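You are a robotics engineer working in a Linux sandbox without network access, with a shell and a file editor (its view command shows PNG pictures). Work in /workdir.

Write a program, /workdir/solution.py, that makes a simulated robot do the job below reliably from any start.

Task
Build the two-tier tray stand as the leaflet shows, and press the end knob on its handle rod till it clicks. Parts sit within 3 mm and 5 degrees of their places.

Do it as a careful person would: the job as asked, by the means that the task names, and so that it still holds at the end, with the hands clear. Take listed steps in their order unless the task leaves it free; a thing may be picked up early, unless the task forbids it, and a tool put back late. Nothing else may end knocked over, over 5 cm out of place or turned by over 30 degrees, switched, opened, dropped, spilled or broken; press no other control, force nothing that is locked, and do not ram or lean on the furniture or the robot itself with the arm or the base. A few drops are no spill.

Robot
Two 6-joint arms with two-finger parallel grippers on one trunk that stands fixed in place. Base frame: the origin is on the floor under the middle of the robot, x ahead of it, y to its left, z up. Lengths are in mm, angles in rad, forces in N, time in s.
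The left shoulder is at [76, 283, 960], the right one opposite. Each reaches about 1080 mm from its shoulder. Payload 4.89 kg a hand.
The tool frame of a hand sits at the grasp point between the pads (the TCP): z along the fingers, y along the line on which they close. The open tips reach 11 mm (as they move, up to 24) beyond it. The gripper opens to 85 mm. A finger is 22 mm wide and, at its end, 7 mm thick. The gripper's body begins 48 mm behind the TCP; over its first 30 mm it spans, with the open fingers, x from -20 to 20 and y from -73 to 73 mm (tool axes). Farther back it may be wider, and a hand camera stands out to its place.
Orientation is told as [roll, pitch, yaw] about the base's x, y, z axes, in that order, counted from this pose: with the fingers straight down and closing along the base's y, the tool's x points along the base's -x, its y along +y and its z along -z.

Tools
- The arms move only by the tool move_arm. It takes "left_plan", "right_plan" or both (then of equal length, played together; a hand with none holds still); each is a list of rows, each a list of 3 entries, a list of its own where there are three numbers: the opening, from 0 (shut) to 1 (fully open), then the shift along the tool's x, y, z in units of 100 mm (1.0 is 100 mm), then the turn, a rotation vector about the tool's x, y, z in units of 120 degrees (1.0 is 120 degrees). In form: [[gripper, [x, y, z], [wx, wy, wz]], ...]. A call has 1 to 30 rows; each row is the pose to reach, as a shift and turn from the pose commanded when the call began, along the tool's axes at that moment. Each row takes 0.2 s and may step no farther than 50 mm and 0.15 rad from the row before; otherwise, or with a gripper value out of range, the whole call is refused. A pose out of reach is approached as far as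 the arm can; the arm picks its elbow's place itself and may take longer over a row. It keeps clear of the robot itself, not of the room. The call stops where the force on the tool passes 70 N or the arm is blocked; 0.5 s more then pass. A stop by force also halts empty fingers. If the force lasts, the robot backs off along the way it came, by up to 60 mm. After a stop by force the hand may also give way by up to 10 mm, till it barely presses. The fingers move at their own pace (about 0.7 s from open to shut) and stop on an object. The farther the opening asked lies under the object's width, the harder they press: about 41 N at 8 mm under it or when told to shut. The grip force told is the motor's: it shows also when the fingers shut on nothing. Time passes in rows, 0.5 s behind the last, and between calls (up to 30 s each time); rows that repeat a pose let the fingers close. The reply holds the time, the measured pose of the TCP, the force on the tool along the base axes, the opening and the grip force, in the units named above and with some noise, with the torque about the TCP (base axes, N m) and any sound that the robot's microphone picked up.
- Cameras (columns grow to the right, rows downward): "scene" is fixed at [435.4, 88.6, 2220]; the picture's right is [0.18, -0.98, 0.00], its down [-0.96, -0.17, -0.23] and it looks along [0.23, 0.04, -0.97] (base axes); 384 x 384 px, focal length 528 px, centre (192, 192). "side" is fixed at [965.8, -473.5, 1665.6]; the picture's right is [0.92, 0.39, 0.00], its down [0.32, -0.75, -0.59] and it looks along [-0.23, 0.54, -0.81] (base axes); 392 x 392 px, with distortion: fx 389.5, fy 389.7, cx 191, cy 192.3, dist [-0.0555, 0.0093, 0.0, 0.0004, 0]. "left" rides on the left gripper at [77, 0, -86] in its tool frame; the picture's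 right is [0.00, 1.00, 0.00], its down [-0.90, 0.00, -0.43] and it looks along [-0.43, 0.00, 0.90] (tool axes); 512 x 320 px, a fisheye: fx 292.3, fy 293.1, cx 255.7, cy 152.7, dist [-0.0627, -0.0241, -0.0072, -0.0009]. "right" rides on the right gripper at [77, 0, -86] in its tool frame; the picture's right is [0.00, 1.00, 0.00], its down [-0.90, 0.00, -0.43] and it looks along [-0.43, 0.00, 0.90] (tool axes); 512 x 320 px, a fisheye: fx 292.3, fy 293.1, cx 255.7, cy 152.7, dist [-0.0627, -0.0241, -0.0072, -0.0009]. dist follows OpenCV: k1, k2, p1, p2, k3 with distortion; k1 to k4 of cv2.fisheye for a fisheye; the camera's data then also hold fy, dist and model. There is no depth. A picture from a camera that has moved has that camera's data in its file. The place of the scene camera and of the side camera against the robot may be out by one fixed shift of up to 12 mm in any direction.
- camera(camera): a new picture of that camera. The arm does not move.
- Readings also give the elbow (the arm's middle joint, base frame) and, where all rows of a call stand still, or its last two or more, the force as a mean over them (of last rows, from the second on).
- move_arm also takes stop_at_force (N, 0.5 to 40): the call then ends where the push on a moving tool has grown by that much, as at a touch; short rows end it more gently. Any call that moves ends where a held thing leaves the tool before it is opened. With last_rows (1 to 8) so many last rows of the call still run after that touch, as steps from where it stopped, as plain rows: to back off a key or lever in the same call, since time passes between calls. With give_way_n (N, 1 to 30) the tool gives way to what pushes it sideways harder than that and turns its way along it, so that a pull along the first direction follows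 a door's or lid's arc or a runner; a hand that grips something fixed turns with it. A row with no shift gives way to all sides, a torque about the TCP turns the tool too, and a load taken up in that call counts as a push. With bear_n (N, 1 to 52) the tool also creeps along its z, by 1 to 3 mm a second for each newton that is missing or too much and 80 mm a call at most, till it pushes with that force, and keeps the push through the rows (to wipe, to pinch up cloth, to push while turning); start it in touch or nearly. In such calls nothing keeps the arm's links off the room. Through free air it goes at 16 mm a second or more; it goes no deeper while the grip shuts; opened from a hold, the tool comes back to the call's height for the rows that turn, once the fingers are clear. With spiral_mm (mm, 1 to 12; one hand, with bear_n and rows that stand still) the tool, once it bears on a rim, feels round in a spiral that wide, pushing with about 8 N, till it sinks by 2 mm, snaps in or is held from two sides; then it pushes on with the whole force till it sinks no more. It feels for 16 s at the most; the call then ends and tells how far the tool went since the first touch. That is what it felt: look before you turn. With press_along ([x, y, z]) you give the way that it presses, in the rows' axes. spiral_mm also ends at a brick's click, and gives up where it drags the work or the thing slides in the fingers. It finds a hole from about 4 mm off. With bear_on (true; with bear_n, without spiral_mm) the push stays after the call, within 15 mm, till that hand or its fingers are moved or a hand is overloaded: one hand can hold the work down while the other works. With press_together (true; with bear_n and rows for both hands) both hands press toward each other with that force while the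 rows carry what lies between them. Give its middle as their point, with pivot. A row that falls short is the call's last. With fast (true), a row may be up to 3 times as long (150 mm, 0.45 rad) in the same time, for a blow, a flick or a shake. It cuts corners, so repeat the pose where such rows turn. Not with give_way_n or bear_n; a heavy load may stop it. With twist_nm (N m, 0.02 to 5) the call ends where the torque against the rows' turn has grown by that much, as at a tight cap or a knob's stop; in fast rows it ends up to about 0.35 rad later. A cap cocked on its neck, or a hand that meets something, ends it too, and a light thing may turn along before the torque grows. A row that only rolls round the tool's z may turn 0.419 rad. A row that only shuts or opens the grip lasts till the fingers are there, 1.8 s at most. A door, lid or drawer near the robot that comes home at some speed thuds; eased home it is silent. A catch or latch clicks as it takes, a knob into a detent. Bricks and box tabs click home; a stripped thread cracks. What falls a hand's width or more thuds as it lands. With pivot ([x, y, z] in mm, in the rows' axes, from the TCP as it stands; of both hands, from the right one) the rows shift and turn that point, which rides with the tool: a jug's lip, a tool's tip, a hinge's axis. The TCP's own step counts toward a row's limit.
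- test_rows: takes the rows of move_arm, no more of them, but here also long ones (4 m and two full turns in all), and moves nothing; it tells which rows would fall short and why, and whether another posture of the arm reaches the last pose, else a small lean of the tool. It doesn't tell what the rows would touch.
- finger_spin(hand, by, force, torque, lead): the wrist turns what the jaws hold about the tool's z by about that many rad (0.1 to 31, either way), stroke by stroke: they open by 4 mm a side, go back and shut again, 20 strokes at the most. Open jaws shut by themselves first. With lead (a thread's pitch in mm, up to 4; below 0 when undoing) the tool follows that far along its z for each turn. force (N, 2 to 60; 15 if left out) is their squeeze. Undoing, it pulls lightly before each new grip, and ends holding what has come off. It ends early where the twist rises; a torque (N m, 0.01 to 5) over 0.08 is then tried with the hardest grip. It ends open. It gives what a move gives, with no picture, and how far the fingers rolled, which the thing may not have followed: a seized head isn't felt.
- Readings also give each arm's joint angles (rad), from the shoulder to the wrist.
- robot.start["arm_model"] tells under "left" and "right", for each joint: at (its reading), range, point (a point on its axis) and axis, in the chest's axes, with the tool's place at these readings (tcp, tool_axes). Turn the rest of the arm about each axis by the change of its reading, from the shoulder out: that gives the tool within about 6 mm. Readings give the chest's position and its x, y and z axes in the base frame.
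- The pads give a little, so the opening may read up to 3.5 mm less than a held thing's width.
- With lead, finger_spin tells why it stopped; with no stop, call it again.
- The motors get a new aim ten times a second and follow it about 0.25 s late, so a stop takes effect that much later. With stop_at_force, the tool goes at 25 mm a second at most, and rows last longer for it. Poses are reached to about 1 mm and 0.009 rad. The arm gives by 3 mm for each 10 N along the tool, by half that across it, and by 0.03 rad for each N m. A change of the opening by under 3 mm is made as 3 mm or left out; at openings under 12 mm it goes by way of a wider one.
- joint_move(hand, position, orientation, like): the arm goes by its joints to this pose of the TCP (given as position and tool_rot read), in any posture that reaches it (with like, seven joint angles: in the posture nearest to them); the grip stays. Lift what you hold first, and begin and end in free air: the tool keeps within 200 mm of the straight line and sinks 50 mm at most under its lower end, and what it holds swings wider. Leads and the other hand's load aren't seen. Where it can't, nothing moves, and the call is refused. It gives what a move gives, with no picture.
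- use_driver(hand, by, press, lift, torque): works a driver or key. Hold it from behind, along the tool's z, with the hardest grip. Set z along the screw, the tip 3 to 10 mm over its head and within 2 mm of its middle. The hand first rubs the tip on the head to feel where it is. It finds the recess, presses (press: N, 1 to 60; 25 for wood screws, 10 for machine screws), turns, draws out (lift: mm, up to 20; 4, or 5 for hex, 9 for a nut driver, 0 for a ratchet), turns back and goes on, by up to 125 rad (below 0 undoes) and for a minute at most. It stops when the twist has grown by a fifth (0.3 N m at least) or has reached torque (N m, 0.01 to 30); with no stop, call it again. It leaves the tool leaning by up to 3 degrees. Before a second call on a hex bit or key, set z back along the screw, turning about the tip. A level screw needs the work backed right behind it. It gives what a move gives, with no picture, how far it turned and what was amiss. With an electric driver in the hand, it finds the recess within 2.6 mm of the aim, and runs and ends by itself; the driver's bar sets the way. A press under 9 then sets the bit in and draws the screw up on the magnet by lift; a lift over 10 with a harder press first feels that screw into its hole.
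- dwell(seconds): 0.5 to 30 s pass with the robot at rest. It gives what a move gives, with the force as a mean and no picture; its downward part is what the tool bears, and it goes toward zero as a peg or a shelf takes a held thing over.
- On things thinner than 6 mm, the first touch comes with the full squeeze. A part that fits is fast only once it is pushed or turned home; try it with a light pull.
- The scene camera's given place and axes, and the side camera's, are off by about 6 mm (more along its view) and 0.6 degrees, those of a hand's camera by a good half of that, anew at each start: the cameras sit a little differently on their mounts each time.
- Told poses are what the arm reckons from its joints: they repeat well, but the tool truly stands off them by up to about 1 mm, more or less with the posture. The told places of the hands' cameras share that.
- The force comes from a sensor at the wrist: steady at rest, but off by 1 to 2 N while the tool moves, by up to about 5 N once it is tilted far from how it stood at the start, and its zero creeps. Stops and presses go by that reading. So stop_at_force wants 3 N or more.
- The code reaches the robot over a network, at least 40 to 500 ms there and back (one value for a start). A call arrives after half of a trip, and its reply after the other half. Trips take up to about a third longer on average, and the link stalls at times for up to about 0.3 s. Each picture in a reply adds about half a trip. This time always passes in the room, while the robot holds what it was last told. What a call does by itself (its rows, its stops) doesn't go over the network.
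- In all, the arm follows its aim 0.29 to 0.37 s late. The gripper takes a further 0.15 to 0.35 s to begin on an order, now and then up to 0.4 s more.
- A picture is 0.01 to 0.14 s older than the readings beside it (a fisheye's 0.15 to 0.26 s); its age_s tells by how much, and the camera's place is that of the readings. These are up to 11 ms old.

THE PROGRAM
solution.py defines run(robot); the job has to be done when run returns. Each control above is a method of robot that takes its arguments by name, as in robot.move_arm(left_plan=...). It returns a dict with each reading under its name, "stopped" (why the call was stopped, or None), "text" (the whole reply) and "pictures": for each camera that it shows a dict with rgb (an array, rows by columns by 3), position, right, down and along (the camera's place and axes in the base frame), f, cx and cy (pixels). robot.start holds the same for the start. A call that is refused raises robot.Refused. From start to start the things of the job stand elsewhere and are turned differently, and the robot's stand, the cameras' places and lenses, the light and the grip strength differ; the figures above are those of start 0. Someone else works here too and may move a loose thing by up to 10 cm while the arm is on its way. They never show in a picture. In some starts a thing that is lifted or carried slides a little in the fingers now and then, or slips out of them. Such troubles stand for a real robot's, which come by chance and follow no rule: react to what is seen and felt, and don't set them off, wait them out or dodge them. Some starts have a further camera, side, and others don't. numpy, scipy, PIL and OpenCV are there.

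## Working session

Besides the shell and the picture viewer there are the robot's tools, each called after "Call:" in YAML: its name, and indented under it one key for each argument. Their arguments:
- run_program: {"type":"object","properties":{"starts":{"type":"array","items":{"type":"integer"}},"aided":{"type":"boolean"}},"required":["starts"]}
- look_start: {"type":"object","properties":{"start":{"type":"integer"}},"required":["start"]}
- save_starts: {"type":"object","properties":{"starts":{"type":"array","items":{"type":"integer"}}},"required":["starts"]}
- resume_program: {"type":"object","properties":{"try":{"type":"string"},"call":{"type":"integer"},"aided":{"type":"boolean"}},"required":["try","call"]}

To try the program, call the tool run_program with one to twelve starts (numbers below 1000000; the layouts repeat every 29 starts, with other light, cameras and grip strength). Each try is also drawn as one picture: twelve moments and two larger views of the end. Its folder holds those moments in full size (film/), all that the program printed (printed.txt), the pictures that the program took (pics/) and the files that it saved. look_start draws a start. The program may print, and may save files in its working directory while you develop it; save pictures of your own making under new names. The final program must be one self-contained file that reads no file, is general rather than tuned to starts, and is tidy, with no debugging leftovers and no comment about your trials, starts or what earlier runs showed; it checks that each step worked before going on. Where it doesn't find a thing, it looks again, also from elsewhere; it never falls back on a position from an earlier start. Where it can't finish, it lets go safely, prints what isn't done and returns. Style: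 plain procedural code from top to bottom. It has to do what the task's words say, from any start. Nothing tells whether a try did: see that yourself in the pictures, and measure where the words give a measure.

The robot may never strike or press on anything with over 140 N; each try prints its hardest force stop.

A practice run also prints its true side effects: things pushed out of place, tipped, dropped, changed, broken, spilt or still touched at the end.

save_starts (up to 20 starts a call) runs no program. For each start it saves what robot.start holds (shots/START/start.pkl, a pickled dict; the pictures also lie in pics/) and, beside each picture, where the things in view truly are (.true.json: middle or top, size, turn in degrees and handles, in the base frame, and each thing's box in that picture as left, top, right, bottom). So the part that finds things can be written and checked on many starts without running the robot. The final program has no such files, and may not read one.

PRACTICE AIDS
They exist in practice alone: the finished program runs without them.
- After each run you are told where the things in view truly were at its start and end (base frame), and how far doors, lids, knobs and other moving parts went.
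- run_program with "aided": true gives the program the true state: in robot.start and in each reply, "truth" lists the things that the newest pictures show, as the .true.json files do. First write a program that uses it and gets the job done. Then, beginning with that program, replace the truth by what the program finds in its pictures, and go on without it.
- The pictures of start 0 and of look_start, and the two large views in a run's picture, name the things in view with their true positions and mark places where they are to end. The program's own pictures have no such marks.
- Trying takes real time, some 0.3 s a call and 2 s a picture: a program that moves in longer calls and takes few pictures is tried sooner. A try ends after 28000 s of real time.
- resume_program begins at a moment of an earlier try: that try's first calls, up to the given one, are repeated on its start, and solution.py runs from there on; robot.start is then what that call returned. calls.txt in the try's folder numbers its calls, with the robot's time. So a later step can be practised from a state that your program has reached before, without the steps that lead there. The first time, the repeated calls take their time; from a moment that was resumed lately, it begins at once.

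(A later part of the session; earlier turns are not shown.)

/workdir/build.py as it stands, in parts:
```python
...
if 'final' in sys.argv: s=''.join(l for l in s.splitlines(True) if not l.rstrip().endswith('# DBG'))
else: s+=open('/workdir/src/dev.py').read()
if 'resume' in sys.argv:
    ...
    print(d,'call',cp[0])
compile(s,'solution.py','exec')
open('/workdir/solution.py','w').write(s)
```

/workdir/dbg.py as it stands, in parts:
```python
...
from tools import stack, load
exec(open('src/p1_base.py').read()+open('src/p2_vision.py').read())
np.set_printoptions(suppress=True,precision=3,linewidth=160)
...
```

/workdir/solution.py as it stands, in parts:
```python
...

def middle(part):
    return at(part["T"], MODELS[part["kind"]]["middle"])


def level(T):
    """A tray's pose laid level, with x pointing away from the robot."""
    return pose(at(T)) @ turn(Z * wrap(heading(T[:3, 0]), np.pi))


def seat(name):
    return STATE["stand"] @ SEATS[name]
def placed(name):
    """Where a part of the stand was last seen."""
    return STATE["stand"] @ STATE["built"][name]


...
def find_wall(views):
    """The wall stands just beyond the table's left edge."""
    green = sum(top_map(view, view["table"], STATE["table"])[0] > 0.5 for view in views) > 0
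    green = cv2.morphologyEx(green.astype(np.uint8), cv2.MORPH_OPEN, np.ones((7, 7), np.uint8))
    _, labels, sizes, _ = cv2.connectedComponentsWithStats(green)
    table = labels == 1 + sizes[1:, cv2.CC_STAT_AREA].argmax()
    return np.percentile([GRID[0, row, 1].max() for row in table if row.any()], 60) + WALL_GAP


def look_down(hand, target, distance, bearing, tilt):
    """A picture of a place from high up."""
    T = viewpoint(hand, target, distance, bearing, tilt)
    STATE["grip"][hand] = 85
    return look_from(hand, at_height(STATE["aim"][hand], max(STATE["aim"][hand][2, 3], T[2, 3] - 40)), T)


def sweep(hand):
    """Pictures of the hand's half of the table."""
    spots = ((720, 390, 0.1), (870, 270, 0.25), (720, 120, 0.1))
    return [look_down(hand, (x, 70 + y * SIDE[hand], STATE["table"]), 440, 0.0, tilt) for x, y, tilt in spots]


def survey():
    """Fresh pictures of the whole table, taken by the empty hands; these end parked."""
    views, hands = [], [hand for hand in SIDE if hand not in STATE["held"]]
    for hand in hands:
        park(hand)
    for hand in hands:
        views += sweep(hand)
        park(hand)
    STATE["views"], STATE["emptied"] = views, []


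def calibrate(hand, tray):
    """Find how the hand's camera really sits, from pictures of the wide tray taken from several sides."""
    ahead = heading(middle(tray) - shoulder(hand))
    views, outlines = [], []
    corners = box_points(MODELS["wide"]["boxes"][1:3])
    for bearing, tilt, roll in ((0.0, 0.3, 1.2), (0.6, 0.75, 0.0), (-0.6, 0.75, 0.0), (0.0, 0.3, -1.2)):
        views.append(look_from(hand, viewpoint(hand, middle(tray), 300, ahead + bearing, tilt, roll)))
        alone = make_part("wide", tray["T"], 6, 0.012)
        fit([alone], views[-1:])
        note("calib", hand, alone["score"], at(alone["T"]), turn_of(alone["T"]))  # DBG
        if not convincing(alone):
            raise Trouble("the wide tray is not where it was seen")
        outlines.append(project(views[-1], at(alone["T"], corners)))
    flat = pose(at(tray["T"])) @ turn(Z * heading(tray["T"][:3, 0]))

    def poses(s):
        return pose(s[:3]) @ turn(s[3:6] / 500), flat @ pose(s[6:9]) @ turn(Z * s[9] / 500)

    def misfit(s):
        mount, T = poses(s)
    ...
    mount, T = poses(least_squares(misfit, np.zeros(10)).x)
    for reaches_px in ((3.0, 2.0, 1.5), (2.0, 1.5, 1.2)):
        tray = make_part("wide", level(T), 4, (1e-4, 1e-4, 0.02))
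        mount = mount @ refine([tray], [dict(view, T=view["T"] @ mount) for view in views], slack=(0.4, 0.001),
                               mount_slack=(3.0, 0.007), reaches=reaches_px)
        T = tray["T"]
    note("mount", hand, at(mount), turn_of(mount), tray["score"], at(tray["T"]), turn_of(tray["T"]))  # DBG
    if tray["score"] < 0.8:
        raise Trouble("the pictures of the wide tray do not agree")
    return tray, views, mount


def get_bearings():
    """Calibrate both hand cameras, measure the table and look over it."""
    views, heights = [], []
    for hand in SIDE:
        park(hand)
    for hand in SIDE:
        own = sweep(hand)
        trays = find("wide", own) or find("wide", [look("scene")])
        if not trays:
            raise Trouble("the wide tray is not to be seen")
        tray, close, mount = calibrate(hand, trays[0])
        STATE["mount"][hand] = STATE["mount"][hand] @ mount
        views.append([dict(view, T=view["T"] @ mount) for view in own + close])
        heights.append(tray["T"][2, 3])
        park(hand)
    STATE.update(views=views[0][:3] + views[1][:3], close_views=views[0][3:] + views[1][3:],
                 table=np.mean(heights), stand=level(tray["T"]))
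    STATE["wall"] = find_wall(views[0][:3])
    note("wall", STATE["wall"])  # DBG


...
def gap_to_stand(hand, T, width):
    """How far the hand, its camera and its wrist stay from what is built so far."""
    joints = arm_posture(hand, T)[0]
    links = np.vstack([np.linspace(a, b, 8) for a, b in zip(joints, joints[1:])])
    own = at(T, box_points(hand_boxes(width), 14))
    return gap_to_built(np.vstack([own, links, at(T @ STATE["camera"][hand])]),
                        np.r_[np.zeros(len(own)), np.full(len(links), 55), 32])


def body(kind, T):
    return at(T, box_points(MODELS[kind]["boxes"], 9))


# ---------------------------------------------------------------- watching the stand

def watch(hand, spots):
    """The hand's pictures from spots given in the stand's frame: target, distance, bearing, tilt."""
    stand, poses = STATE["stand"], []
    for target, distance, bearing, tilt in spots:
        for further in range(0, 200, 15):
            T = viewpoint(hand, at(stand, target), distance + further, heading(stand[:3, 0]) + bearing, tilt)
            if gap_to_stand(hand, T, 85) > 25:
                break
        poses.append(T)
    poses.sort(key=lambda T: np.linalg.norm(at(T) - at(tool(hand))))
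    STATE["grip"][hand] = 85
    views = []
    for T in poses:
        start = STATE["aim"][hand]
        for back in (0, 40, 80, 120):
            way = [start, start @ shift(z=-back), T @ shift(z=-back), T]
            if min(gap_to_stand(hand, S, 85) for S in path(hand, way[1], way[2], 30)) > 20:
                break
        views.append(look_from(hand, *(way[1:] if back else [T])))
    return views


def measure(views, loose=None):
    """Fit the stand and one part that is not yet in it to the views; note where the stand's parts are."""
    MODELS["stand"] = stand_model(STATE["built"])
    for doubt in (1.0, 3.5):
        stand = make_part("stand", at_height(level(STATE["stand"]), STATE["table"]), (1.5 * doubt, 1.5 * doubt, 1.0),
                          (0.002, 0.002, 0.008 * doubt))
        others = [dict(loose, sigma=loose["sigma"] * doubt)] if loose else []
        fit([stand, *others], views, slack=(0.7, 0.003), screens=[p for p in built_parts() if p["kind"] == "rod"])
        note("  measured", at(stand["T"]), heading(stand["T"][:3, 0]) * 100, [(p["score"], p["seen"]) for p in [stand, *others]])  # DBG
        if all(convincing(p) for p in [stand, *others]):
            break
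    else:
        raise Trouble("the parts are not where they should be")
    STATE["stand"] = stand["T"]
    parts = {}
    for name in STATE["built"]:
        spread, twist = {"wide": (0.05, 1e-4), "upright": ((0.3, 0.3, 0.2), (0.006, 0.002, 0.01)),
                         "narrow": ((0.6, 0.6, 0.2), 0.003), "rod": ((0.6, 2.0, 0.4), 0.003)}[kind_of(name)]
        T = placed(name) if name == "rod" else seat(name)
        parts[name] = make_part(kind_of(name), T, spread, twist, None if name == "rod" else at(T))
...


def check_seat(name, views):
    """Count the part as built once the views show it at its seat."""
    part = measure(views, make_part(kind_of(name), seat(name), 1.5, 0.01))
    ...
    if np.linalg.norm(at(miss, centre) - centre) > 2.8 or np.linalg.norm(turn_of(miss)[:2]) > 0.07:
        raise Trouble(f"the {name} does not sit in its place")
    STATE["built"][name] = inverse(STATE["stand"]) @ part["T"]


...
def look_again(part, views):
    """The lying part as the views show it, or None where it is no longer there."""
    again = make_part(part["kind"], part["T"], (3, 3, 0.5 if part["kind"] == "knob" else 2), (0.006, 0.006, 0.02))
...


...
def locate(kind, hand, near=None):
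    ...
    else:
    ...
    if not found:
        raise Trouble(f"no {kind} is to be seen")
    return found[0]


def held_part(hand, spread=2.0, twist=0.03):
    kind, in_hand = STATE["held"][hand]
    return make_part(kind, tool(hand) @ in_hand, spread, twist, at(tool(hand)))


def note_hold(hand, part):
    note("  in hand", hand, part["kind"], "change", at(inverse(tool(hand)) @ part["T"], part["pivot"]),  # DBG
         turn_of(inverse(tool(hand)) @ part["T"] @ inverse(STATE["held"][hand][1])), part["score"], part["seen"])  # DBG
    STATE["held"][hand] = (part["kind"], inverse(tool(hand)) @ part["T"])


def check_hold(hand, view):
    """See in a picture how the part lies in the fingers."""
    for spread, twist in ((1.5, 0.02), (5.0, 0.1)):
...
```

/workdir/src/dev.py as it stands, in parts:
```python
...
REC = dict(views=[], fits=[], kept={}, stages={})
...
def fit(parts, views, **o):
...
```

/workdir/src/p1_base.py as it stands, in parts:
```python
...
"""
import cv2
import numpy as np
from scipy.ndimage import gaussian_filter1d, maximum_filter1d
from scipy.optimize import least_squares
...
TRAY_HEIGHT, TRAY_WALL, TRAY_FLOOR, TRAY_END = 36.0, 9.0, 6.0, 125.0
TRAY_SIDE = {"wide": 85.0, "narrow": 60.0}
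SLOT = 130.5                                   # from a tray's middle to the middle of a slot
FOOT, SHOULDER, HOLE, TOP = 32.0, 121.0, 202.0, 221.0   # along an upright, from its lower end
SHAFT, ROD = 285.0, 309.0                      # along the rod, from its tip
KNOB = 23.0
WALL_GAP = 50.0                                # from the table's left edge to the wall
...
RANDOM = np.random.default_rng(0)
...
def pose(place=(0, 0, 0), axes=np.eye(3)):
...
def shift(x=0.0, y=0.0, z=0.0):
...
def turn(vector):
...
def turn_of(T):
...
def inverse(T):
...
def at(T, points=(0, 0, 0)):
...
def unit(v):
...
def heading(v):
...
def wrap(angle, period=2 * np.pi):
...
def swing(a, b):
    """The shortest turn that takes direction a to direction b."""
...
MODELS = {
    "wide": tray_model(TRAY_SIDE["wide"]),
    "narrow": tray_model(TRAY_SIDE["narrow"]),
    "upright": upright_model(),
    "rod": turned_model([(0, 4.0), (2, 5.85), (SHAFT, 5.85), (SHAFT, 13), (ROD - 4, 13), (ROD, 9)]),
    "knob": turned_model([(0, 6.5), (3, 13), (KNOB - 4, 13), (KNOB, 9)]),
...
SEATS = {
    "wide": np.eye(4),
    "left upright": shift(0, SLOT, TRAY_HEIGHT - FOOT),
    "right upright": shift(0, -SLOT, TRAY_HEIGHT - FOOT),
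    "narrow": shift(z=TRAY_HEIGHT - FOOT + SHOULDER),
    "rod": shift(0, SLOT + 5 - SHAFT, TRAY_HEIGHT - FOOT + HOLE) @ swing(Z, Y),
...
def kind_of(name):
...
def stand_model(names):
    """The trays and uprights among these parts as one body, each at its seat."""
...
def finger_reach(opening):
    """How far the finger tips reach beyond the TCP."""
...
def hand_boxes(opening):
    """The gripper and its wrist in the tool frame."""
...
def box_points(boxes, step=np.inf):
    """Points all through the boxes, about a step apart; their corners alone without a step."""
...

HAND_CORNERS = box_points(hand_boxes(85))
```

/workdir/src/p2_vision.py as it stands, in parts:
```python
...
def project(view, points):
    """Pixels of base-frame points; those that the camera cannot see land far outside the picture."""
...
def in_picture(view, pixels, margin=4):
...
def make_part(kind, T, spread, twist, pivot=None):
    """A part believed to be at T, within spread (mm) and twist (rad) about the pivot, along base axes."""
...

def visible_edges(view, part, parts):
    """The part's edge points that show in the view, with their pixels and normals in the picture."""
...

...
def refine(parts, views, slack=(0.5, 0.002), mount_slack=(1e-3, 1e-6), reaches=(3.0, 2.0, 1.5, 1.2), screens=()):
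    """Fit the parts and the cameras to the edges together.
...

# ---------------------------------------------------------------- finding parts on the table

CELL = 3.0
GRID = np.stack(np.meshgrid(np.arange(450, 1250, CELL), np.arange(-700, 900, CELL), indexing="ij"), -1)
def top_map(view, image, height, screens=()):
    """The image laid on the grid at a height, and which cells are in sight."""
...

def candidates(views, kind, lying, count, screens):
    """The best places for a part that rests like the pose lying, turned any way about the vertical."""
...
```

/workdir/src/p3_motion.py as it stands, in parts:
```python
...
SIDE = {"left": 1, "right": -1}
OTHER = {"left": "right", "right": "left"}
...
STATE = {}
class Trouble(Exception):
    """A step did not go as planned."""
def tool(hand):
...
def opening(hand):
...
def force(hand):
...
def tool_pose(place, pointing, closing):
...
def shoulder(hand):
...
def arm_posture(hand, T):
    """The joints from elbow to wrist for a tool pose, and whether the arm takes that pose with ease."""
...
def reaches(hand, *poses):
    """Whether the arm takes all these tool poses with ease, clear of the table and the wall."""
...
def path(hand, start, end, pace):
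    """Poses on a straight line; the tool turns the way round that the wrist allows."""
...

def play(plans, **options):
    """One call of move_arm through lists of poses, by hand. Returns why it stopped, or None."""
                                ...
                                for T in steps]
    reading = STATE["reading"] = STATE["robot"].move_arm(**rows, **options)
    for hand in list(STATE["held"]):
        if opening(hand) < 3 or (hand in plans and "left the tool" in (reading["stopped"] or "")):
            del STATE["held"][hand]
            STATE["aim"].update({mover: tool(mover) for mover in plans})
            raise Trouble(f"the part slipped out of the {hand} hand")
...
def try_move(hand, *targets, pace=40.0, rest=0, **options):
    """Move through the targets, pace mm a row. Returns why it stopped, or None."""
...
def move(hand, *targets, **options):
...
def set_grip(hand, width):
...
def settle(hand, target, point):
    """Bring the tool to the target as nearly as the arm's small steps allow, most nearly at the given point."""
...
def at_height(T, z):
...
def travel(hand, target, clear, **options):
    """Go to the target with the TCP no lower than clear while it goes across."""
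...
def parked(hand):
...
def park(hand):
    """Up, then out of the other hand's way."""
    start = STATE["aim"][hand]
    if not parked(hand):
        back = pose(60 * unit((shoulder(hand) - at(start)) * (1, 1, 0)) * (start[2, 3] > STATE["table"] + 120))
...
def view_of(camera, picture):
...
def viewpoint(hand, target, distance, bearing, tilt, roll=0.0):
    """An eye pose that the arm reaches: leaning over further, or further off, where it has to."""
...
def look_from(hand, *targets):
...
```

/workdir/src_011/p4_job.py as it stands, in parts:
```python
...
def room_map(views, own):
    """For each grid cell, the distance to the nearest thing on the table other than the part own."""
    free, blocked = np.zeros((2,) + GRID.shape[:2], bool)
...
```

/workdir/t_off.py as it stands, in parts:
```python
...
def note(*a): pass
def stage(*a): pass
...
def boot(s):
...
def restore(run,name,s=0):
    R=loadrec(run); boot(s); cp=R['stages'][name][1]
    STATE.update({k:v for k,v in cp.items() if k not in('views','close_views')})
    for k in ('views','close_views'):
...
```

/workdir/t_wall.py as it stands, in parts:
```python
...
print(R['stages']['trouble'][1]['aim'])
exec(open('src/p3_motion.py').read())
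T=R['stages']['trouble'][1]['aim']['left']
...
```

View /workdir/v/a.png

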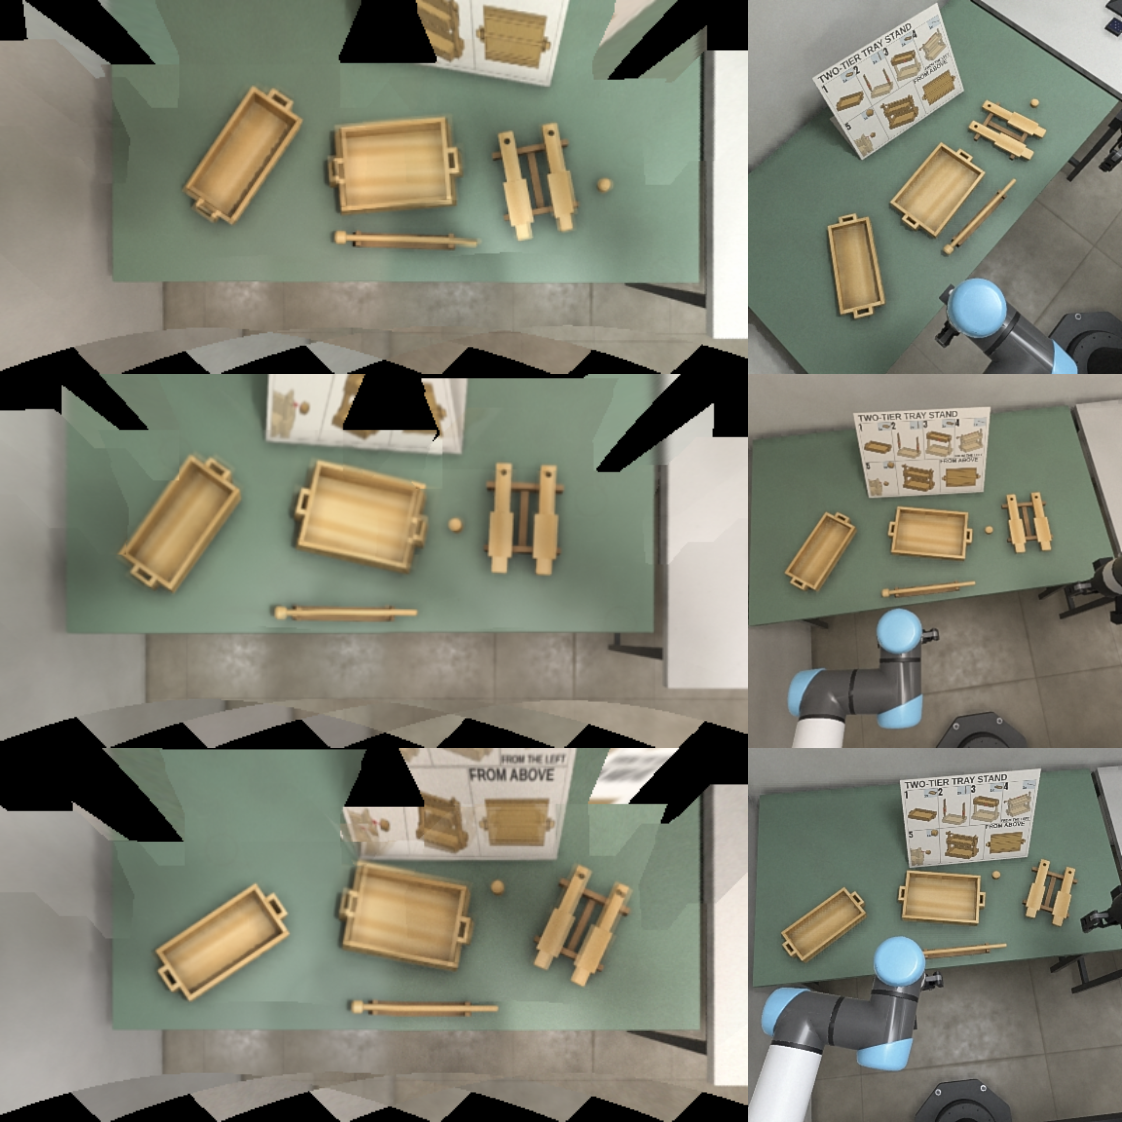

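```bash
cd /workdir && for d in runs/012_start{7,13}; do echo $d; sed -n '/stage backed/,/stage end/p' $d/log.txt | grep -vE "measured|parts" | cut -c1-170; done; for d in runs/012_start{8,9,11,14,15,16,17}; do grep -B1 -A1 "snap" $d/log.txt | grep "press" | cut -c1-110 | tr '\n' '|'; echo; done; grep -h "gripped knob" runs/01[12]*/log.txt | cut -c1-80; grep -h "seated knob" runs/01[12]*/log.txt
```

```text
runs/012_start7
271/f100 === stage backed t 491.80
272/f100   push right 32.73 went [-0.5, 33.0, 0.1] [-0.1, -2.3, 0.4] None
273/f100 knob on [0.3, -0.9, 0.6] [-0.29, 0.55, -8.07]
274/f100 press 1 [-0.07, 0.28, -10.25] [0.4, -3.3, 0.5] [-0.5, 2.0, 0.2] [829.9, 331.9, 954.0]
275/f100 press 2 [-0.17, 0.38, -10.25] [0.1, -6.0, 0.4] [-0.8, 4.7, 0.1] [830.3, 331.7, 954.1]
276/f100 press 3 [-0.11, 0.63, -10.14] [0.2, -8.9, 0.3] [-0.4, 6.8, 0.4] [830.0, 331.5, 954.1]
277/f100 press 4 [0.27, 0.71, -10.53] [0.1, -11.7, 0.6] [-0.7, 10.1, 0.5] [830.0, 331.6, 954.2]
278/f100 press 5 [0.13, 0.99, -10.82] [0.2, -13.9, 0.7] [-0.9, 12.7, 0.4] [830.1, 331.9, 954.2]
279/f100   ! move_arm None (heard: snap)
279/f100 press 6 [0.34, 0.32, -11.3] [-0.4, -16.4, -0.4] [-0.3, 15.3, 0.6] [830.2, 331.1, 954.4]
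280/f100 unloaded [0.4, -0.1, 0.3] [-1.0, -1.3, 0.5] [0.13, 0.78, -10.75]
280/f100 clicked True
286/f102 seated knob [-0.79, -0.01, -0.67] [-0.0003, -0.0063, -0.0019]
288/f102 === stage end t 525.60
runs/012_start13
245/f89 === stage backed t 428.30
246/f89   push right 31.91 went [0.1, 31.9, -0.8] [0.1, -0.5, 0.3] None
247/f89 knob on [-0.1, -0.2, -0.2] [-0.4, -0.42, -8.09]
248/f89 press 1 [-0.36, -0.17, -10.57] [0.4, -1.3, -0.6] [-0.9, 2.3, -0.3] [834.0, 273.9, 954.5]
249/f89 press 2 [-0.39, -0.09, -10.46] [0.2, -2.9, -0.7] [-1.0, 4.2, -0.4] [834.1, 273.8, 954.5]
250/f89 press 3 [-0.09, 0.07, -10.84] [0.2, -6.3, -0.6] [-1.2, 7.2, -0.3] [834.3, 274.1, 954.5]
251/f89 press 4 [0.29, -0.1, -10.62] [0.5, -10.1, -0.7] [-0.9, 11.1, -0.2] [834.2, 273.6, 954.5]
252/f89 press 5 [0.65, 0.1, -10.51] [0.1, -12.7, -0.7] [-1.2, 13.0, -0.2] [834.8, 273.5, 954.6]
253/f89 press 6 [0.85, 0.56, -10.2] [-0.1, -15.0, -0.8] [-1.1, 15.8, -0.1] [834.5, 273.1, 954.6]
254/f89   ! move_arm None (heard: snap)
254/f89 press 7 [0.9, 0.26, -11.2] [-0.5, -17.5, 0.0] [-0.6, 18.4, -0.2] [834.5, 273.1, 954.6]
255/f89 unloaded [1.5, 0.2, -0.2] [-1.2, 1.1, -0.5] [-0.16, 0.22, -11.06]
255/f89 clicked True
261/f91 seated knob [-1.25, 0.38, -0.83] [-0.0007, -0.008, -0.0011]
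263/f91 === stage end t 461.10
269/f94 press 6 [1.02, 0.31, -10.91] [0.5, -15.4, -0.7] [0.2, 16.5, -0.1] [843.4, 272.1, 953.4]|270/f94 press 7 [1.03, 0.37, -11.2] [-0.4, -17.7, -0.4] [0.5, 18.4, 0.1] [843.3, 271.5, 953.5]|
293/f93 press 6 [0.29, 0.93, -10.51] [-0.6, -14.1, 0.0] [-0.3, 16.4, 0.8] [863.2, 269.2, 955.9]|294/f93 press 7 [0.57, 1.08, -11.0] [0.1, -15.5, -0.6] [0.1, 17.5, 0.7] [862.5, 268.5, 955.8]|
283/f98 press 6 [0.78, 0.33, -10.32] [1.3, -14.6, -1.2] [1.1, 16.2, 0.8] [824.2, 258.9, 953.3]|284/f98 press 7 [0.7, 0.33, -11.02] [0.1, -17.6, -1.1] [1.5, 18.5, 0.8] [824.5, 258.8, 953.3]|
285/f99 press 6 [0.85, 0.29, -10.63] [1.4, -13.5, 0.2] [-1.3, 16.2, -0.7] [823.8, 248.7, 953.5]|286/f99 press 7 [0.81, 0.74, -10.62] [1.7, -15.5, 0.1] [-1.6, 18.6, -0.5] [824.3, 247.6, 953.6]|
296/f94 press 6 [0.88, 0.66, -10.27] [-0.3, -16.1, 0.4] [-1.1, 14.5, 1.4] [833.3, 340.0, 954.1]|297/f94 press 7 [0.84, 0.16, -10.86] [-0.2, -17.6, 1.0] [-1.2, 16.1, 1.1] [833.8, 339.7, 954.2]|
249/f87 press 6 [1.28, 0.58, -10.15] [1.0, -14.4, 0.5] [1.4, 15.8, 1.3] [844.7, 306.4, 953.6]|250/f87 press 7 [1.29, 0.35, -10.65] [1.1, -16.6, 0.4] [1.1, 18.0, 1.2] [844.8, 305.8, 953.7]|
246/f86 press 6 [1.26, -0.14, -10.87] [-1.5, -16.1, 0.2] [1.9, 16.1, -0.1] [882.5, 291.9, 953.8]|247/f86 press 7 [1.32, -0.0, -11.45] [-1.5, -18.0, 0.0] [1.9, 17.4, 0.4] [883.0, 291.6, 954.2]|
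252/f93 gripped knob 25.10 [0.3, -0.4, -1.5] [0.32, 0.21, 0.06]
240/f90 gripped knob 25.60 [-1.5, -1.0, 2.8] [0.14, 0.2, -0.54]
246/f97 gripped knob 25.70 [-0.1, 0.6, -0.5] [-0.12, 0.37, -0.03]
240/f89 gripped knob 25.60 [-1.1, 0.5, 0.5] [0.6, -0.33, -0.29]
260/f96 gripped knob 25.90 [-0.2, -0.2, -0.1] [0.11, -0.26, -0.14]
232/f87 gripped knob 25.20 [1.2, 0.3, 0.3] [-0.21, -0.02, -0.12]
263/f97 gripped knob 25.60 [1.2, -0.1, 0.1] [1.05, 1.18, -0.83]
274/f92 gripped knob 25.80 [1.4, 0.1, 0.2] [0.21, -0.84, 0.18]
227/f85 gripped knob 26.00 [0.7, -0.2, -0.4] [-0.05, -0.55, -0.49]
221/f84 gripped knob 26.00 [-0.8, -1.3, 2.5] [-0.18, -0.23, 0.47]
260/f98 gripped knob 26.00 [-0.6, -1.8, 0.2] [0.84, 0.69, 0.2]
241/f90 gripped knob 25.30 [-0.9, -2.0, -0.1] [-0.05, -0.19, -0.15]
268/f91 gripped knob 25.20 [-0.5, 0.5, 1.5] [0.03, 1.5, -0.75]
291/f100 seated knob [-1.09, 0.12, 0.08] [-0.0026, -0.0052, 0.0003]
261/f91 seated knob [-1.25, 0.38, -0.83] [-0.0007, -0.008, -0.0011]
293/f101 seated knob [-0.11, 0.19, -0.05] [-0.0016, -0.0061, -0.0005]
304/f96 seated knob [-1.81, 0.42, -0.12] [-0.0011, -0.0064, -0.0002]
257/f89 seated knob [-0.39, -0.17, -0.33] [-0.0004, -0.007, -0.001]
254/f88 seated knob [-1.32, 0.27, -1.44] [-0.0016, -0.0048, -0.0016]
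286/f102 seated knob [-0.79, -0.01, -0.67] [-0.0003, -0.0063, -0.0019]
277/f96 seated knob [-1.95, 0.46, -1.5] [-0.0004, -0.0031, -0.0007]
301/f95 seated knob [-1.73, 0.52, -0.23] [-0.0002, -0.0039, -0.0002]
```

```bash
cd /workdir && cp -r src src_012 && python3 - <<'E'
import re
def sub(path, old, new, count=1):
    s=open(path).read(); assert s.count(old)>=1, (path, old); open(path,'w').write(s.replace(old,new,count))
# ---- p1
sub('src/p1_base.py','from scipy.ndimage import gaussian_filter1d, maximum_filter1d','from scipy.ndimage import gaussian_filter, gaussian_filter1d, maximum_filter, maximum_filter1d')
sub('src/p1_base.py','''HAND_CORNERS = box_points(hand_boxes(85))
''','''def body(kind, T):
    return at(T, box_points(MODELS[kind]["boxes"], 9))


HAND_CORNERS = box_points(hand_boxes(85))
''')
# ---- p2
sub('src/p2_vision.py','''def visible_edges(view, part, parts):''','''def middle(part):
    return at(part["T"], MODELS[part["kind"]]["middle"])


def convincing(part):
    seen, score = {"knob": (12, 0.56), "rod": (40, 0.66), "upright": (40, 0.62), "stand": (80, 0.55)}.get(part["kind"], (80, 0.66))
    return part["seen"] > seen and part["score"] > score


def visible_edges(view, part, parts):''')
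sub('src/p2_vision.py','''# ---------------------------------------------------------------- finding parts on the table
''','''# ---------------------------------------------------------------- searching among many poses

def direction_of(normal):
    return np.round(np.arctan2(normal[..., 1], normal[..., 0]) * 8 / np.pi).astype(int) % 8


def edge_maps(view, known):
    """For each of eight directions, a map of the edges of wood that the known parts leave unexplained."""
    smooth = cv2.GaussianBlur(view["rgb"], (0, 0), 0.8)
    down, right = np.gradient(smooth, axis=(0, 1))
    change = np.array([np.linalg.norm(right * np.cos(a) + down * np.sin(a), axis=2) for a in np.arange(8) * np.pi / 8])
    change = np.maximum(change - np.roll(change, 4, 0), 0)
    strength = (change / (change + 0.05 * (smooth.mean(2) + 40))) ** 2 * maximum_filter(view["warm"], 5)
    explained = np.zeros(strength.shape, bool)
    for part in known:
        edges = visible_edges(view, part, known)
        columns, rows = np.round(edges["pixels"]).astype(int).T
        explained[direction_of(edges["normal"]), rows, columns] = True
    strength[maximum_filter(explained, (3, 5, 5), mode="wrap")] = 0
    return gaussian_filter(maximum_filter(strength, (1, 3, 3)), (0, 1.2, 1.2))


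def rate(kind, poses, view, maps):
    """For each of many poses, how well the part's edges would fall on those in the maps."""
    if len(poses) > 10000:
        return np.concatenate([rate(kind, half, view, maps) for half in np.array_split(poses, 2)])
    edges = np.vstack(MODELS[kind]["edges"])
    place, tangent, normal_a, normal_b = np.hsplit(edges[::len(edges) // 60 + 1], 4)
    axes, origin = poses[:, :3, :3], poses[:, None, :3, 3]
    eye = (at(view["T"]) - origin) @ axes
    facing_a, facing_b = (eye[:, 0] @ n.T > (place * n).sum(1) for n in (normal_a, normal_b))
    weight, place = np.where(facing_a != facing_b, 1, 0.3 * facing_a), place + 0 * eye
    for low, high, radius in MODELS[kind]["barrels"]:
        stations = np.linspace(low + 2, high - 2, 3 + int((high - low) / 15))[:, None] * Z
        sides = np.hstack([stations + s * radius * unit(np.cross(Z, eye)) for s in (-1, 1)])
        place, weight = np.hstack([place, sides]), np.hstack([weight, np.full(sides.shape[:2], 2.0)])
        tangent = np.vstack([tangent, np.tile(Z, (sides.shape[1], 1))])
    pixels, further = (project(view, p @ axes.transpose(0, 2, 1) + origin) for p in (place, place + tangent))
    seen = in_picture(view, pixels)
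    columns, rows = np.moveaxis(np.round(pixels).astype(int) * seen[..., None], -1, 0)
    return (maps[(direction_of(further - pixels) + 4) % 8, rows, columns] * seen * weight).sum(1) / weight.sum(1)


def leaders(kind, poses, scores, count):
    """The best poses, no two of them nearly alike."""
    poses = poses[np.argsort(-scores)[:count * 40]]
    centres = poses[:, :3, :3] @ MODELS[kind]["middle"] + poses[:, :3, 3]
    likeness = np.c_[centres / 20, 3 * poses[:, :3, 2], 3 * np.abs(poses[:, :2, 0]) * (not MODELS[kind]["barrels"])]
    return poses[np.sort(np.unique(np.round(likeness), axis=0, return_index=True)[1])[:count]]


def scattered(T, pivots, steps):
    """Like moved, for many steps at once."""
    change = np.tile(np.eye(4), (len(steps), 1, 1))
    change[:, :3, :3] = Rotation.from_rotvec(steps[:, 3:]).as_matrix()
    change[:, :3, 3] = pivots + steps[:, :3] - (change[:, :3, :3] @ pivots[..., None])[..., 0]
    return change @ T


def best_fits(kind, poses, views, known):
    """Start from many poses, improve the most promising, and return those that the views bear out, best first.

    The first view sorts the poses out; they are then varied most in the ways that it shows least.
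    """
    maps = [edge_maps(view, known) for view in views]
    poses = leaders(kind, poses, rate(kind, poses, views[0], maps[0]), 300)
    for scale, count in ((1.0, 150), (0.7, 60), (0.45, 20), (0.25, 8)):
        poses = np.repeat(poses, 30000 // len(poses) // 2, 0)
        centres = poses[:, :3, :3] @ MODELS[kind]["middle"] + poses[:, :3, 3]
        sight = unit(centres - at(views[0]["T"]))
        noise = RANDOM.normal(size=(len(poses), 6)) * scale * RANDOM.random((len(poses), 1)) ** 0.5
        depth, roll = ((n * sight).sum(1, keepdims=True) * sight for n in np.hsplit(noise, 2))
        poses = scattered(poses, centres, np.c_[3 * noise[:, :3] + 12 * depth, 0.22 * noise[:, 3:] - 0.19 * roll])
        poses = leaders(kind, poses, sum(rate(kind, poses, *pair) for pair in zip(views, maps)), count)
    parts = [make_part(kind, T, 2.5, 0.1 if kind == "knob" else 0.03) for T in poses]
    for part in parts:
        fit([part], views, screens=known)
        note("  tried", kind, middle(part), part["T"][:3, 2], part["score"], part["seen"])  # DBG
    return sorted(filter(convincing, parts), key=lambda part: -part["score"])


# ---------------------------------------------------------------- finding parts on the table
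''')
# ---- p3
sub('src/p3_motion.py','''def play(plans, **options):''','''def held_part(hand, spread=2.0, twist=0.03):
    kind, in_hand = STATE["held"][hand]
    return make_part(kind, tool(hand) @ in_hand, spread, twist, at(tool(hand)))


def note_loose(hand):
    """The hand no longer holds its part: the next search for it begins here."""
    part = held_part(hand)
    del STATE["held"][hand]
    STATE["leads"][part["kind"]][:1] = [make_part(part["kind"], part["T"], 3, 0.02)]


def play(plans, **options):''')
sub('src/p3_motion.py','''            del STATE["held"][hand]
            STATE["aim"].update(''','''            note_loose(hand)
            STATE["aim"].update(''')
sub('src/p3_motion.py','''    """Up, then out of the other hand's way."""
    start = STATE["aim"][hand]
    if not parked(hand):''','''    """Take an empty hand up, then out of the other hand's way."""
    start = STATE["aim"][hand]
    if not parked(hand) and hand not in STATE["held"]:''')
E
cat > src/p4_world.py <<'E'


# ---------------------------------------------------------------- the stand so far

def level(T):
    """A tray's pose laid level, with x pointing away from the robot."""
    return pose(at(T)) @ turn(Z * wrap(heading(T[:3, 0]), np.pi))


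def seat(name):
    return STATE["stand"] @ SEATS[name]


def placed(name):
    """Where a part of the stand was last seen."""
    return STATE["stand"] @ STATE["built"][name]


def built_parts():
    return [make_part(kind_of(name), placed(name), 1.0, 0.01) for name in STATE["built"]]


def free_seats(kind):
    return [seat(name) for name in SEATS if kind_of(name) == kind and name not in STATE["built"] and name != "wide"]


def on_its_way_in(part):
    """Whether the part stands in line with its seat."""
    misses = [inverse(T) @ part["T"] for T in free_seats(part["kind"])]
    return any(np.linalg.norm(miss[:2, 3]) < 8 and miss[2, 2] > 0.97 for miss in misses)


def gap_to(parts, points, radius=0.0):
    """How far balls round the points stay from the parts; less than nothing inside them."""
    gap = 1000.0
    for part in parts:
        local = at(inverse(part["T"]), points)
        for box in MODELS[part["kind"]]["boxes"]:
            beyond = np.maximum(np.min(box, 0) - local, local - np.max(box, 0))
            gap = min(gap, (np.linalg.norm(np.maximum(beyond, 0), axis=1) + np.minimum(beyond.max(1), 0) - radius).min())
    return gap


def gap_to_stand(hand, T, width):
    """How far the hand, its camera and its wrist stay from what is built so far."""
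    joints = arm_posture(hand, T)[0]
    links = np.vstack([np.linspace(a, b, 8) for a, b in zip(joints, joints[1:])])
    own = at(T, box_points(hand_boxes(width), 14))
    return gap_to(built_parts(), np.vstack([own, links, at(T @ STATE["camera"][hand])]),
                  np.r_[np.zeros(len(own)), np.full(len(links), 55), 32])


def watch(hand, spots):
    """The hand's pictures from spots given in the stand's frame: target, distance, bearing, tilt."""
    stand, poses, views = STATE["stand"], [], []
    for target, distance, bearing, tilt in spots:
        for further in range(0, 200, 15):
            T = viewpoint(hand, at(stand, target), distance + further, heading(stand[:3, 0]) + bearing, tilt)
            if gap_to_stand(hand, T, 85) > 25:
                break
        poses.append(T)
    for T in sorted(poses, key=lambda T: np.linalg.norm(at(T) - at(tool(hand)))):
        start = STATE["aim"][hand]
        ways = [[start @ shift(z=-back), T @ shift(z=-back), T] for back in (0, 40, 80, 120)]
        ways.append([at_height(S, max(S[2, 3], STATE["table"] + 320)) for S in (start, T)] + [T])
        way = next((way for way in ways if min(gap_to_stand(hand, S, 85) for S in path(hand, *way[:2], 30)) > 20), ways[-1])
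        STATE["grip"][hand] = 85
        views.append(look_from(hand, *([T] if way is ways[0] else way)))
    return views


def measure(views, loose=None):
    """Fit the stand and one part that is not yet in it to the views; note where the stand's parts are."""
    MODELS["stand"] = stand_model(STATE["built"])
    for doubt in (1.0, 3.5):
        stand = make_part("stand", at_height(level(STATE["stand"]), STATE["table"]), (1.5 * doubt, 1.5 * doubt, 1.0),
                          (0.002, 0.002, 0.008 * doubt))
        others = [dict(loose, sigma=loose["sigma"] * doubt)] if loose else []
        fit([stand, *others], views, slack=(0.7, 0.003), screens=[p for p in built_parts() if p["kind"] == "rod"])
        note("  measured", at(stand["T"]), heading(stand["T"][:3, 0]) * 100, [(p["score"], p["seen"]) for p in [stand, *others]])  # DBG
        if all(convincing(p) for p in [stand, *others]):
            break
    else:
        raise Trouble("the parts are not where they should be")
    STATE["stand"] = stand["T"]
    parts = {}
    for name in STATE["built"]:
        spread, twist = {"wide": (0.05, 1e-4), "upright": ((0.3, 0.3, 0.2), (0.006, 0.002, 0.01)),
                         "narrow": ((0.6, 0.6, 0.2), 0.003), "rod": ((0.6, 2.0, 0.4), 0.003)}[kind_of(name)]
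        T = placed(name) if name == "rod" else seat(name)
        parts[name] = make_part(kind_of(name), T, spread, twist, None if name == "rod" else at(T))
    fit([*parts.values(), *others], views, slack=(0.7, 0.003), reaches=(2.0, 1.5, 1.2), search=False)
    STATE["built"] = {name: inverse(stand["T"]) @ part["T"] for name, part in parts.items()}
    note("    parts", {n: (p["score"], int(p["seen"]), at(inverse(seat(n)) @ p["T"], 200 * Z * (p["kind"] == "upright")) - 200 * Z * (p["kind"] == "upright")) for n, p in parts.items()})  # DBG
    return others[0] if loose else None


def check_seat(name, views, tolerance=2.8):
    """Count the part as built once the views show it at its seat."""
    part = measure(views, make_part(kind_of(name), seat(name), 1.5, 0.01))
    centre = MODELS[part["kind"]]["middle"]
    miss = inverse(seat(name)) @ part["T"]
    note("seated", name, at(miss, centre) - centre, turn_of(miss))  # DBG
    if np.linalg.norm(at(miss, centre) - centre) > tolerance or np.linalg.norm(turn_of(miss)[:2]) > 0.07:
        raise Trouble(f"the {name} does not sit in its place")
    STATE["built"][name] = inverse(STATE["stand"]) @ part["T"]
    del STATE["leads"][part["kind"]][:1]


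# ---------------------------------------------------------------- the table and the loose parts on it

FLAT, ON_SIDE = turn(X * np.pi / 2), turn(Y * np.pi / 2)
LAID_OUT = {"upright": shift(z=21) @ FLAT, "rod": shift(z=24) @ ON_SIDE}       # on their rests
RESTING = {"wide": [np.eye(4)], "narrow": [np.eye(4)], "upright": [shift(z=5) @ FLAT, shift(z=23) @ ON_SIDE],
           "rod": [shift(z=5.85) @ turn(Y * (np.pi / 2 - 0.025))],
           "knob": [np.eye(4), shift(z=13) @ ON_SIDE, shift(z=KNOB) @ turn(X * np.pi)]}


def stands_free(part, known):
    """Whether the part keeps out of the table and the known parts."""
    points = middle(part)[None] if MODELS[part["kind"]]["barrels"] else body(part["kind"], part["T"])
    return gap_to(known, points) > -2.5 and points[:, 2].min() > STATE["table"] - 4


def find(kind, views, known=()):
    """Places where the views show something like this part as the kit is laid out, the most convincing first."""
    found = []
    for match, T in candidates(views, kind, shift(z=STATE["table"]) @ LAID_OUT.get(kind, np.eye(4)), 4, known):
        height = 0.5 if kind == "knob" else 2
        part = make_part(kind, T, (5, 5, 1.5 * height), (0.004, 0.004, 0.03))
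        fit([part], views, slack=(1.0, 0.003), screens=known)
        note("  candidate", kind, middle(part), match, part["score"], part["seen"])  # DBG
        if stands_free(part, known):
            found.append(dict(part, merit=match + part["score"], sigma=np.array([3, 3, height, 0.006, 0.006, 0.02])))
    return sorted(found, key=lambda part: -part["merit"])


def look_again(part, views):
    """The lying part as the views show it, or None where it is no longer there."""
    again = dict(part, guess=part["T"])
    fit([again], views, screens=built_parts())
    note("  again", part["kind"], middle(again), again["score"], again["seen"])  # DBG
    return again if convincing(again) else None


def look_down(hand, target, distance, bearing, tilt):
    """A picture of a place from high up."""
    T = viewpoint(hand, target, distance, bearing, tilt)
    STATE["grip"][hand] = 85
    return look_from(hand, at_height(STATE["aim"][hand], max(STATE["aim"][hand][2, 3], T[2, 3] - 40)), T)


def sweep(hand):
    """Pictures of the hand's half of the table."""
    spots = ((720, 390, 0.1), (870, 270, 0.25), (720, 120, 0.1))
    return [look_down(hand, (x, 70 + y * SIDE[hand], STATE["table"]), 440, 0.0, tilt) for x, y, tilt in spots]


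def survey():
    """Fresh pictures of the whole table, taken by the empty hands; these end parked."""
    STATE["views"], STATE["close_views"] = [], []
    for hand in SIDE:
        park(OTHER[hand])
        if hand not in STATE["held"]:
            STATE["views"] += sweep(hand)
            park(hand)


def onlooker(place):
    """The empty hand that is better placed to look at a place; the other makes way."""
    hand = OTHER[next(iter(STATE["held"]))] if STATE["held"] else "left" if place[1] > 0 else "right"
    park(OTHER[hand])
    return hand


def look_closely(place):
    """Pictures of a place from above and from two sides, the steepest first."""
    hand = onlooker(place)
    target, ahead = at(inverse(STATE["stand"]), place), heading(place - shoulder(hand)) - heading(STATE["stand"][:3, 0])
    views = watch(hand, [(target, 340, ahead, 0.1), (target, 300, ahead + 0.8, 0.6), (target, 300, ahead - 0.8, 0.6)])
    STATE["close_views"] += views
    return sorted(views, key=lambda view: view["T"][2, 2])


def strewn(kind, T, place, count):
    """Poses like T all round a place, turned any way about the vertical."""
    centre = at(T, MODELS[kind]["middle"])
    steps = RANDOM.uniform(-1, 1, (count, 6)) * (160, 160, 0, 0, 0, np.pi) + np.r_[(place - centre)[:2], 0, 0, 0, 0]
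    return scattered(T, centre, steps)


def search_round(lead):
    """The part, however it lies, round the place where it was last seen: caught in the stand, or else below."""
    kind, place, known = lead["kind"], middle(lead), built_parts()
    if place[2] > STATE["table"] + 60:
        poses = [lead["T"]] + [T @ shift(z=z) for T in free_seats(kind) for z in range(0, 300, 5)]
        found = best_fits(kind, np.array(poses), look_closely(place), known)
        found = [part for part in found if on_its_way_in(part) or stands_free(part, known)]
        if found:
            return found[0]
    place[2] = STATE["table"] + 15
    lying = [shift(z=STATE["table"] + 12 * (kind in LAID_OUT)) @ T for T in RESTING[kind]]
    poses = np.vstack([strewn(kind, T, place, 300000 // len(lying)) for T in lying])
    found = [part for part in best_fits(kind, poses, look_closely(place), known) if stands_free(part, known)]
    return min(found, key=lambda part: np.linalg.norm(middle(part) - place) / 400 - part["score"], default=None)


def locate(kind):
    """A loose part of this kind: follow up the leads to it, then those of a new look over the table."""
    leads = STATE["leads"][kind]
    for afresh in (False, True):
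        if afresh:
            survey()
            leads[:] = find(kind, STATE["views"], built_parts())[:3] + [make_part(kind, STATE["stand"], 3, 0.02)]
        while leads:
            place = middle(leads[0])
            hand = onlooker(place)
            STATE["close_views"].append(look_down(hand, place, 420, heading(place - shoulder(hand)), 0.15))
            part = convincing(leads[0]) and look_again(leads[0], STATE["close_views"][-1:]) or search_round(leads[0])
            if part:
                note("located", kind, middle(part), part["T"][:3, 2], part["T"][:3, 0], part["score"])  # DBG
                leads[0] = part
                return part
            del leads[0]
    raise Trouble(f"no {kind} is to be seen")


def cells_of(points):
    return np.clip(np.round((points[..., :2] - GRID[0, 0]) / CELL), 0, np.array(GRID.shape[:2]) - 1).astype(int)


def room_map(own):
    """For each grid cell, the distance to the nearest thing on the table other than the part own."""
    free, in_sight = np.zeros((2,) + GRID.shape[:2], bool)
    for view in STATE["views"] + STATE["close_views"]:
        seen, known = top_map(view, view["table"], STATE["table"] + 1, [own])
        free |= seen > 0.5
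        in_sight |= known
    outside = np.ones(GRID.shape[:2], np.uint8)
    for box in MODELS[own["kind"]]["boxes"]:
        cv2.fillConvexPoly(outside, cv2.convexHull(cells_of(at(own["T"], box_points([box])))[:, ::-1].astype(np.int32)), 0)
    beside = cv2.distanceTransform(outside, cv2.DIST_L2, 3) * CELL
    free |= (beside < 9) | ((beside < 30) & ~in_sight)
    free = cv2.morphologyEx(free.astype(np.uint8), cv2.MORPH_CLOSE, np.ones((3, 3), np.uint8))
    return cv2.distanceTransform(free, cv2.DIST_L2, 5) * CELL


def room_at(room, points):
    return room[tuple(np.moveaxis(cells_of(points), -1, 0))].min(initial=1000)


# ---------------------------------------------------------------- getting one's bearings

def find_wall(views):
    """The wall stands just beyond the table's left edge."""
    green = sum(top_map(view, view["table"], STATE["table"])[0] > 0.5 for view in views) > 0
    green = cv2.morphologyEx(green.astype(np.uint8), cv2.MORPH_OPEN, np.ones((7, 7), np.uint8))
    _, labels, sizes, _ = cv2.connectedComponentsWithStats(green)
    table = labels == 1 + sizes[1:, cv2.CC_STAT_AREA].argmax()
    return np.percentile([GRID[0, row, 1].max() for row in table if row.any()], 60) + WALL_GAP


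def calibrate(hand, tray):
    """Find how the hand's camera really sits, from pictures of the wide tray taken from several sides."""
    ahead = heading(middle(tray) - shoulder(hand))
    views, outlines = [], []
    corners = box_points(MODELS["wide"]["boxes"][1:3])
    for bearing, tilt, roll in ((0.0, 0.3, 1.2), (0.6, 0.75, 0.0), (-0.6, 0.75, 0.0), (0.0, 0.3, -1.2)):
        views.append(look_from(hand, viewpoint(hand, middle(tray), 300, ahead + bearing, tilt, roll)))
        alone = make_part("wide", tray["T"], 6, 0.012)
        fit([alone], views[-1:])
        note("calib", hand, alone["score"], at(alone["T"]), turn_of(alone["T"]))  # DBG
        if not convincing(alone):
            raise Trouble("the wide tray is not where it was seen")
        outlines.append(project(views[-1], at(alone["T"], corners)))
    flat = pose(at(tray["T"])) @ turn(Z * heading(tray["T"][:3, 0]))

    def poses(s):
        return pose(s[:3]) @ turn(s[3:6] / 500), flat @ pose(s[6:9]) @ turn(Z * s[9] / 500)

    def misfit(s):
        mount, T = poses(s)
        pixels = [project(dict(view, T=view["T"] @ mount), at(T, corners)) for view in views]
        return np.r_[np.ravel(np.subtract(pixels, outlines)), s[:6] / 4]

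    mount, T = poses(least_squares(misfit, np.zeros(10)).x)
    for reaches_px in ((3.0, 2.0, 1.5), (2.0, 1.5, 1.2)):
        tray = make_part("wide", level(T), 4, (1e-4, 1e-4, 0.02))
        mount = mount @ refine([tray], [dict(view, T=view["T"] @ mount) for view in views], slack=(0.4, 0.001),
                               mount_slack=(3.0, 0.007), reaches=reaches_px)
        T = tray["T"]
    note("mount", hand, at(mount), turn_of(mount), tray["score"], at(tray["T"]), turn_of(tray["T"]))  # DBG
    if tray["score"] < 0.8:
        raise Trouble("the pictures of the wide tray do not agree")
    return tray, views, mount


def get_bearings():
    """Calibrate both hand cameras, measure the table and see where the parts lie."""
    views, heights = [], []
    for hand in SIDE:
        park(hand)
    for hand in SIDE:
        own = sweep(hand)
        trays = list(filter(convincing, find("wide", own))) or find("wide", [look("scene")])
        if not trays:
            raise Trouble("the wide tray is not to be seen")
        tray, close, mount = calibrate(hand, trays[0])
        STATE["mount"][hand] = STATE["mount"][hand] @ mount
        views.append([dict(view, T=view["T"] @ mount) for view in own + close])
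        heights.append(tray["T"][2, 3])
        park(hand)
    STATE.update(views=views[0][:3] + views[1][:3], close_views=views[0][3:] + views[1][3:],
                 table=np.mean(heights), stand=level(tray["T"]))
    STATE["wall"] = find_wall(views[0][:3])
    note("wall", STATE["wall"])  # DBG
    STATE["leads"] = {kind: list(filter(convincing, find(kind, STATE["views"], [tray]))) for kind in RESTING if kind != "wide"}
    STATE["leads"]["wide"] = [tray]
E
cat > src/p5_handling.py <<'E'


# ---------------------------------------------------------------- grasps

BY_FACES = tool_pose((-8, 0, 120), X - Z, Y)   # the tool in the frame of the upright that it holds by its faces


def make_grasp(cost, T, thickness):
    return dict(cost=cost, T=T, thickness=thickness)


def wall_grasps(tray):
    """From above on the middle of a long wall, the nearer to the robot the better."""
    grasps = []
    for side in (-1, 1):
        for camera in (-1, 1):
            T = tray["T"] @ tool_pose((side * (TRAY_SIDE[tray["kind"]] - TRAY_WALL / 2), 0, TRAY_HEIGHT - 1), -Z, camera * X)
            grasps.append(make_grasp(at(T, (40, 0, 0))[0] / 100, T, TRAY_WALL))
    return grasps


def by_edges(station, camera=-1):
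    """The tool across an upright's edges, so far from its lower end, with the camera toward its foot (-1) or its top (1)."""
    thickness = 46 if FOOT < station < SHOULDER else 30
    return make_grasp(0, tool_pose((0, 4.3 - finger_reach(thickness), station), Y, camera * X), thickness)


def edge_grasps(upright, stations, cameras):
    face_up = upright["T"] @ turn(Z * np.pi * (upright["T"][2, 1] > 0))
    grasps = [by_edges(station, camera) for station in stations for camera in cameras]
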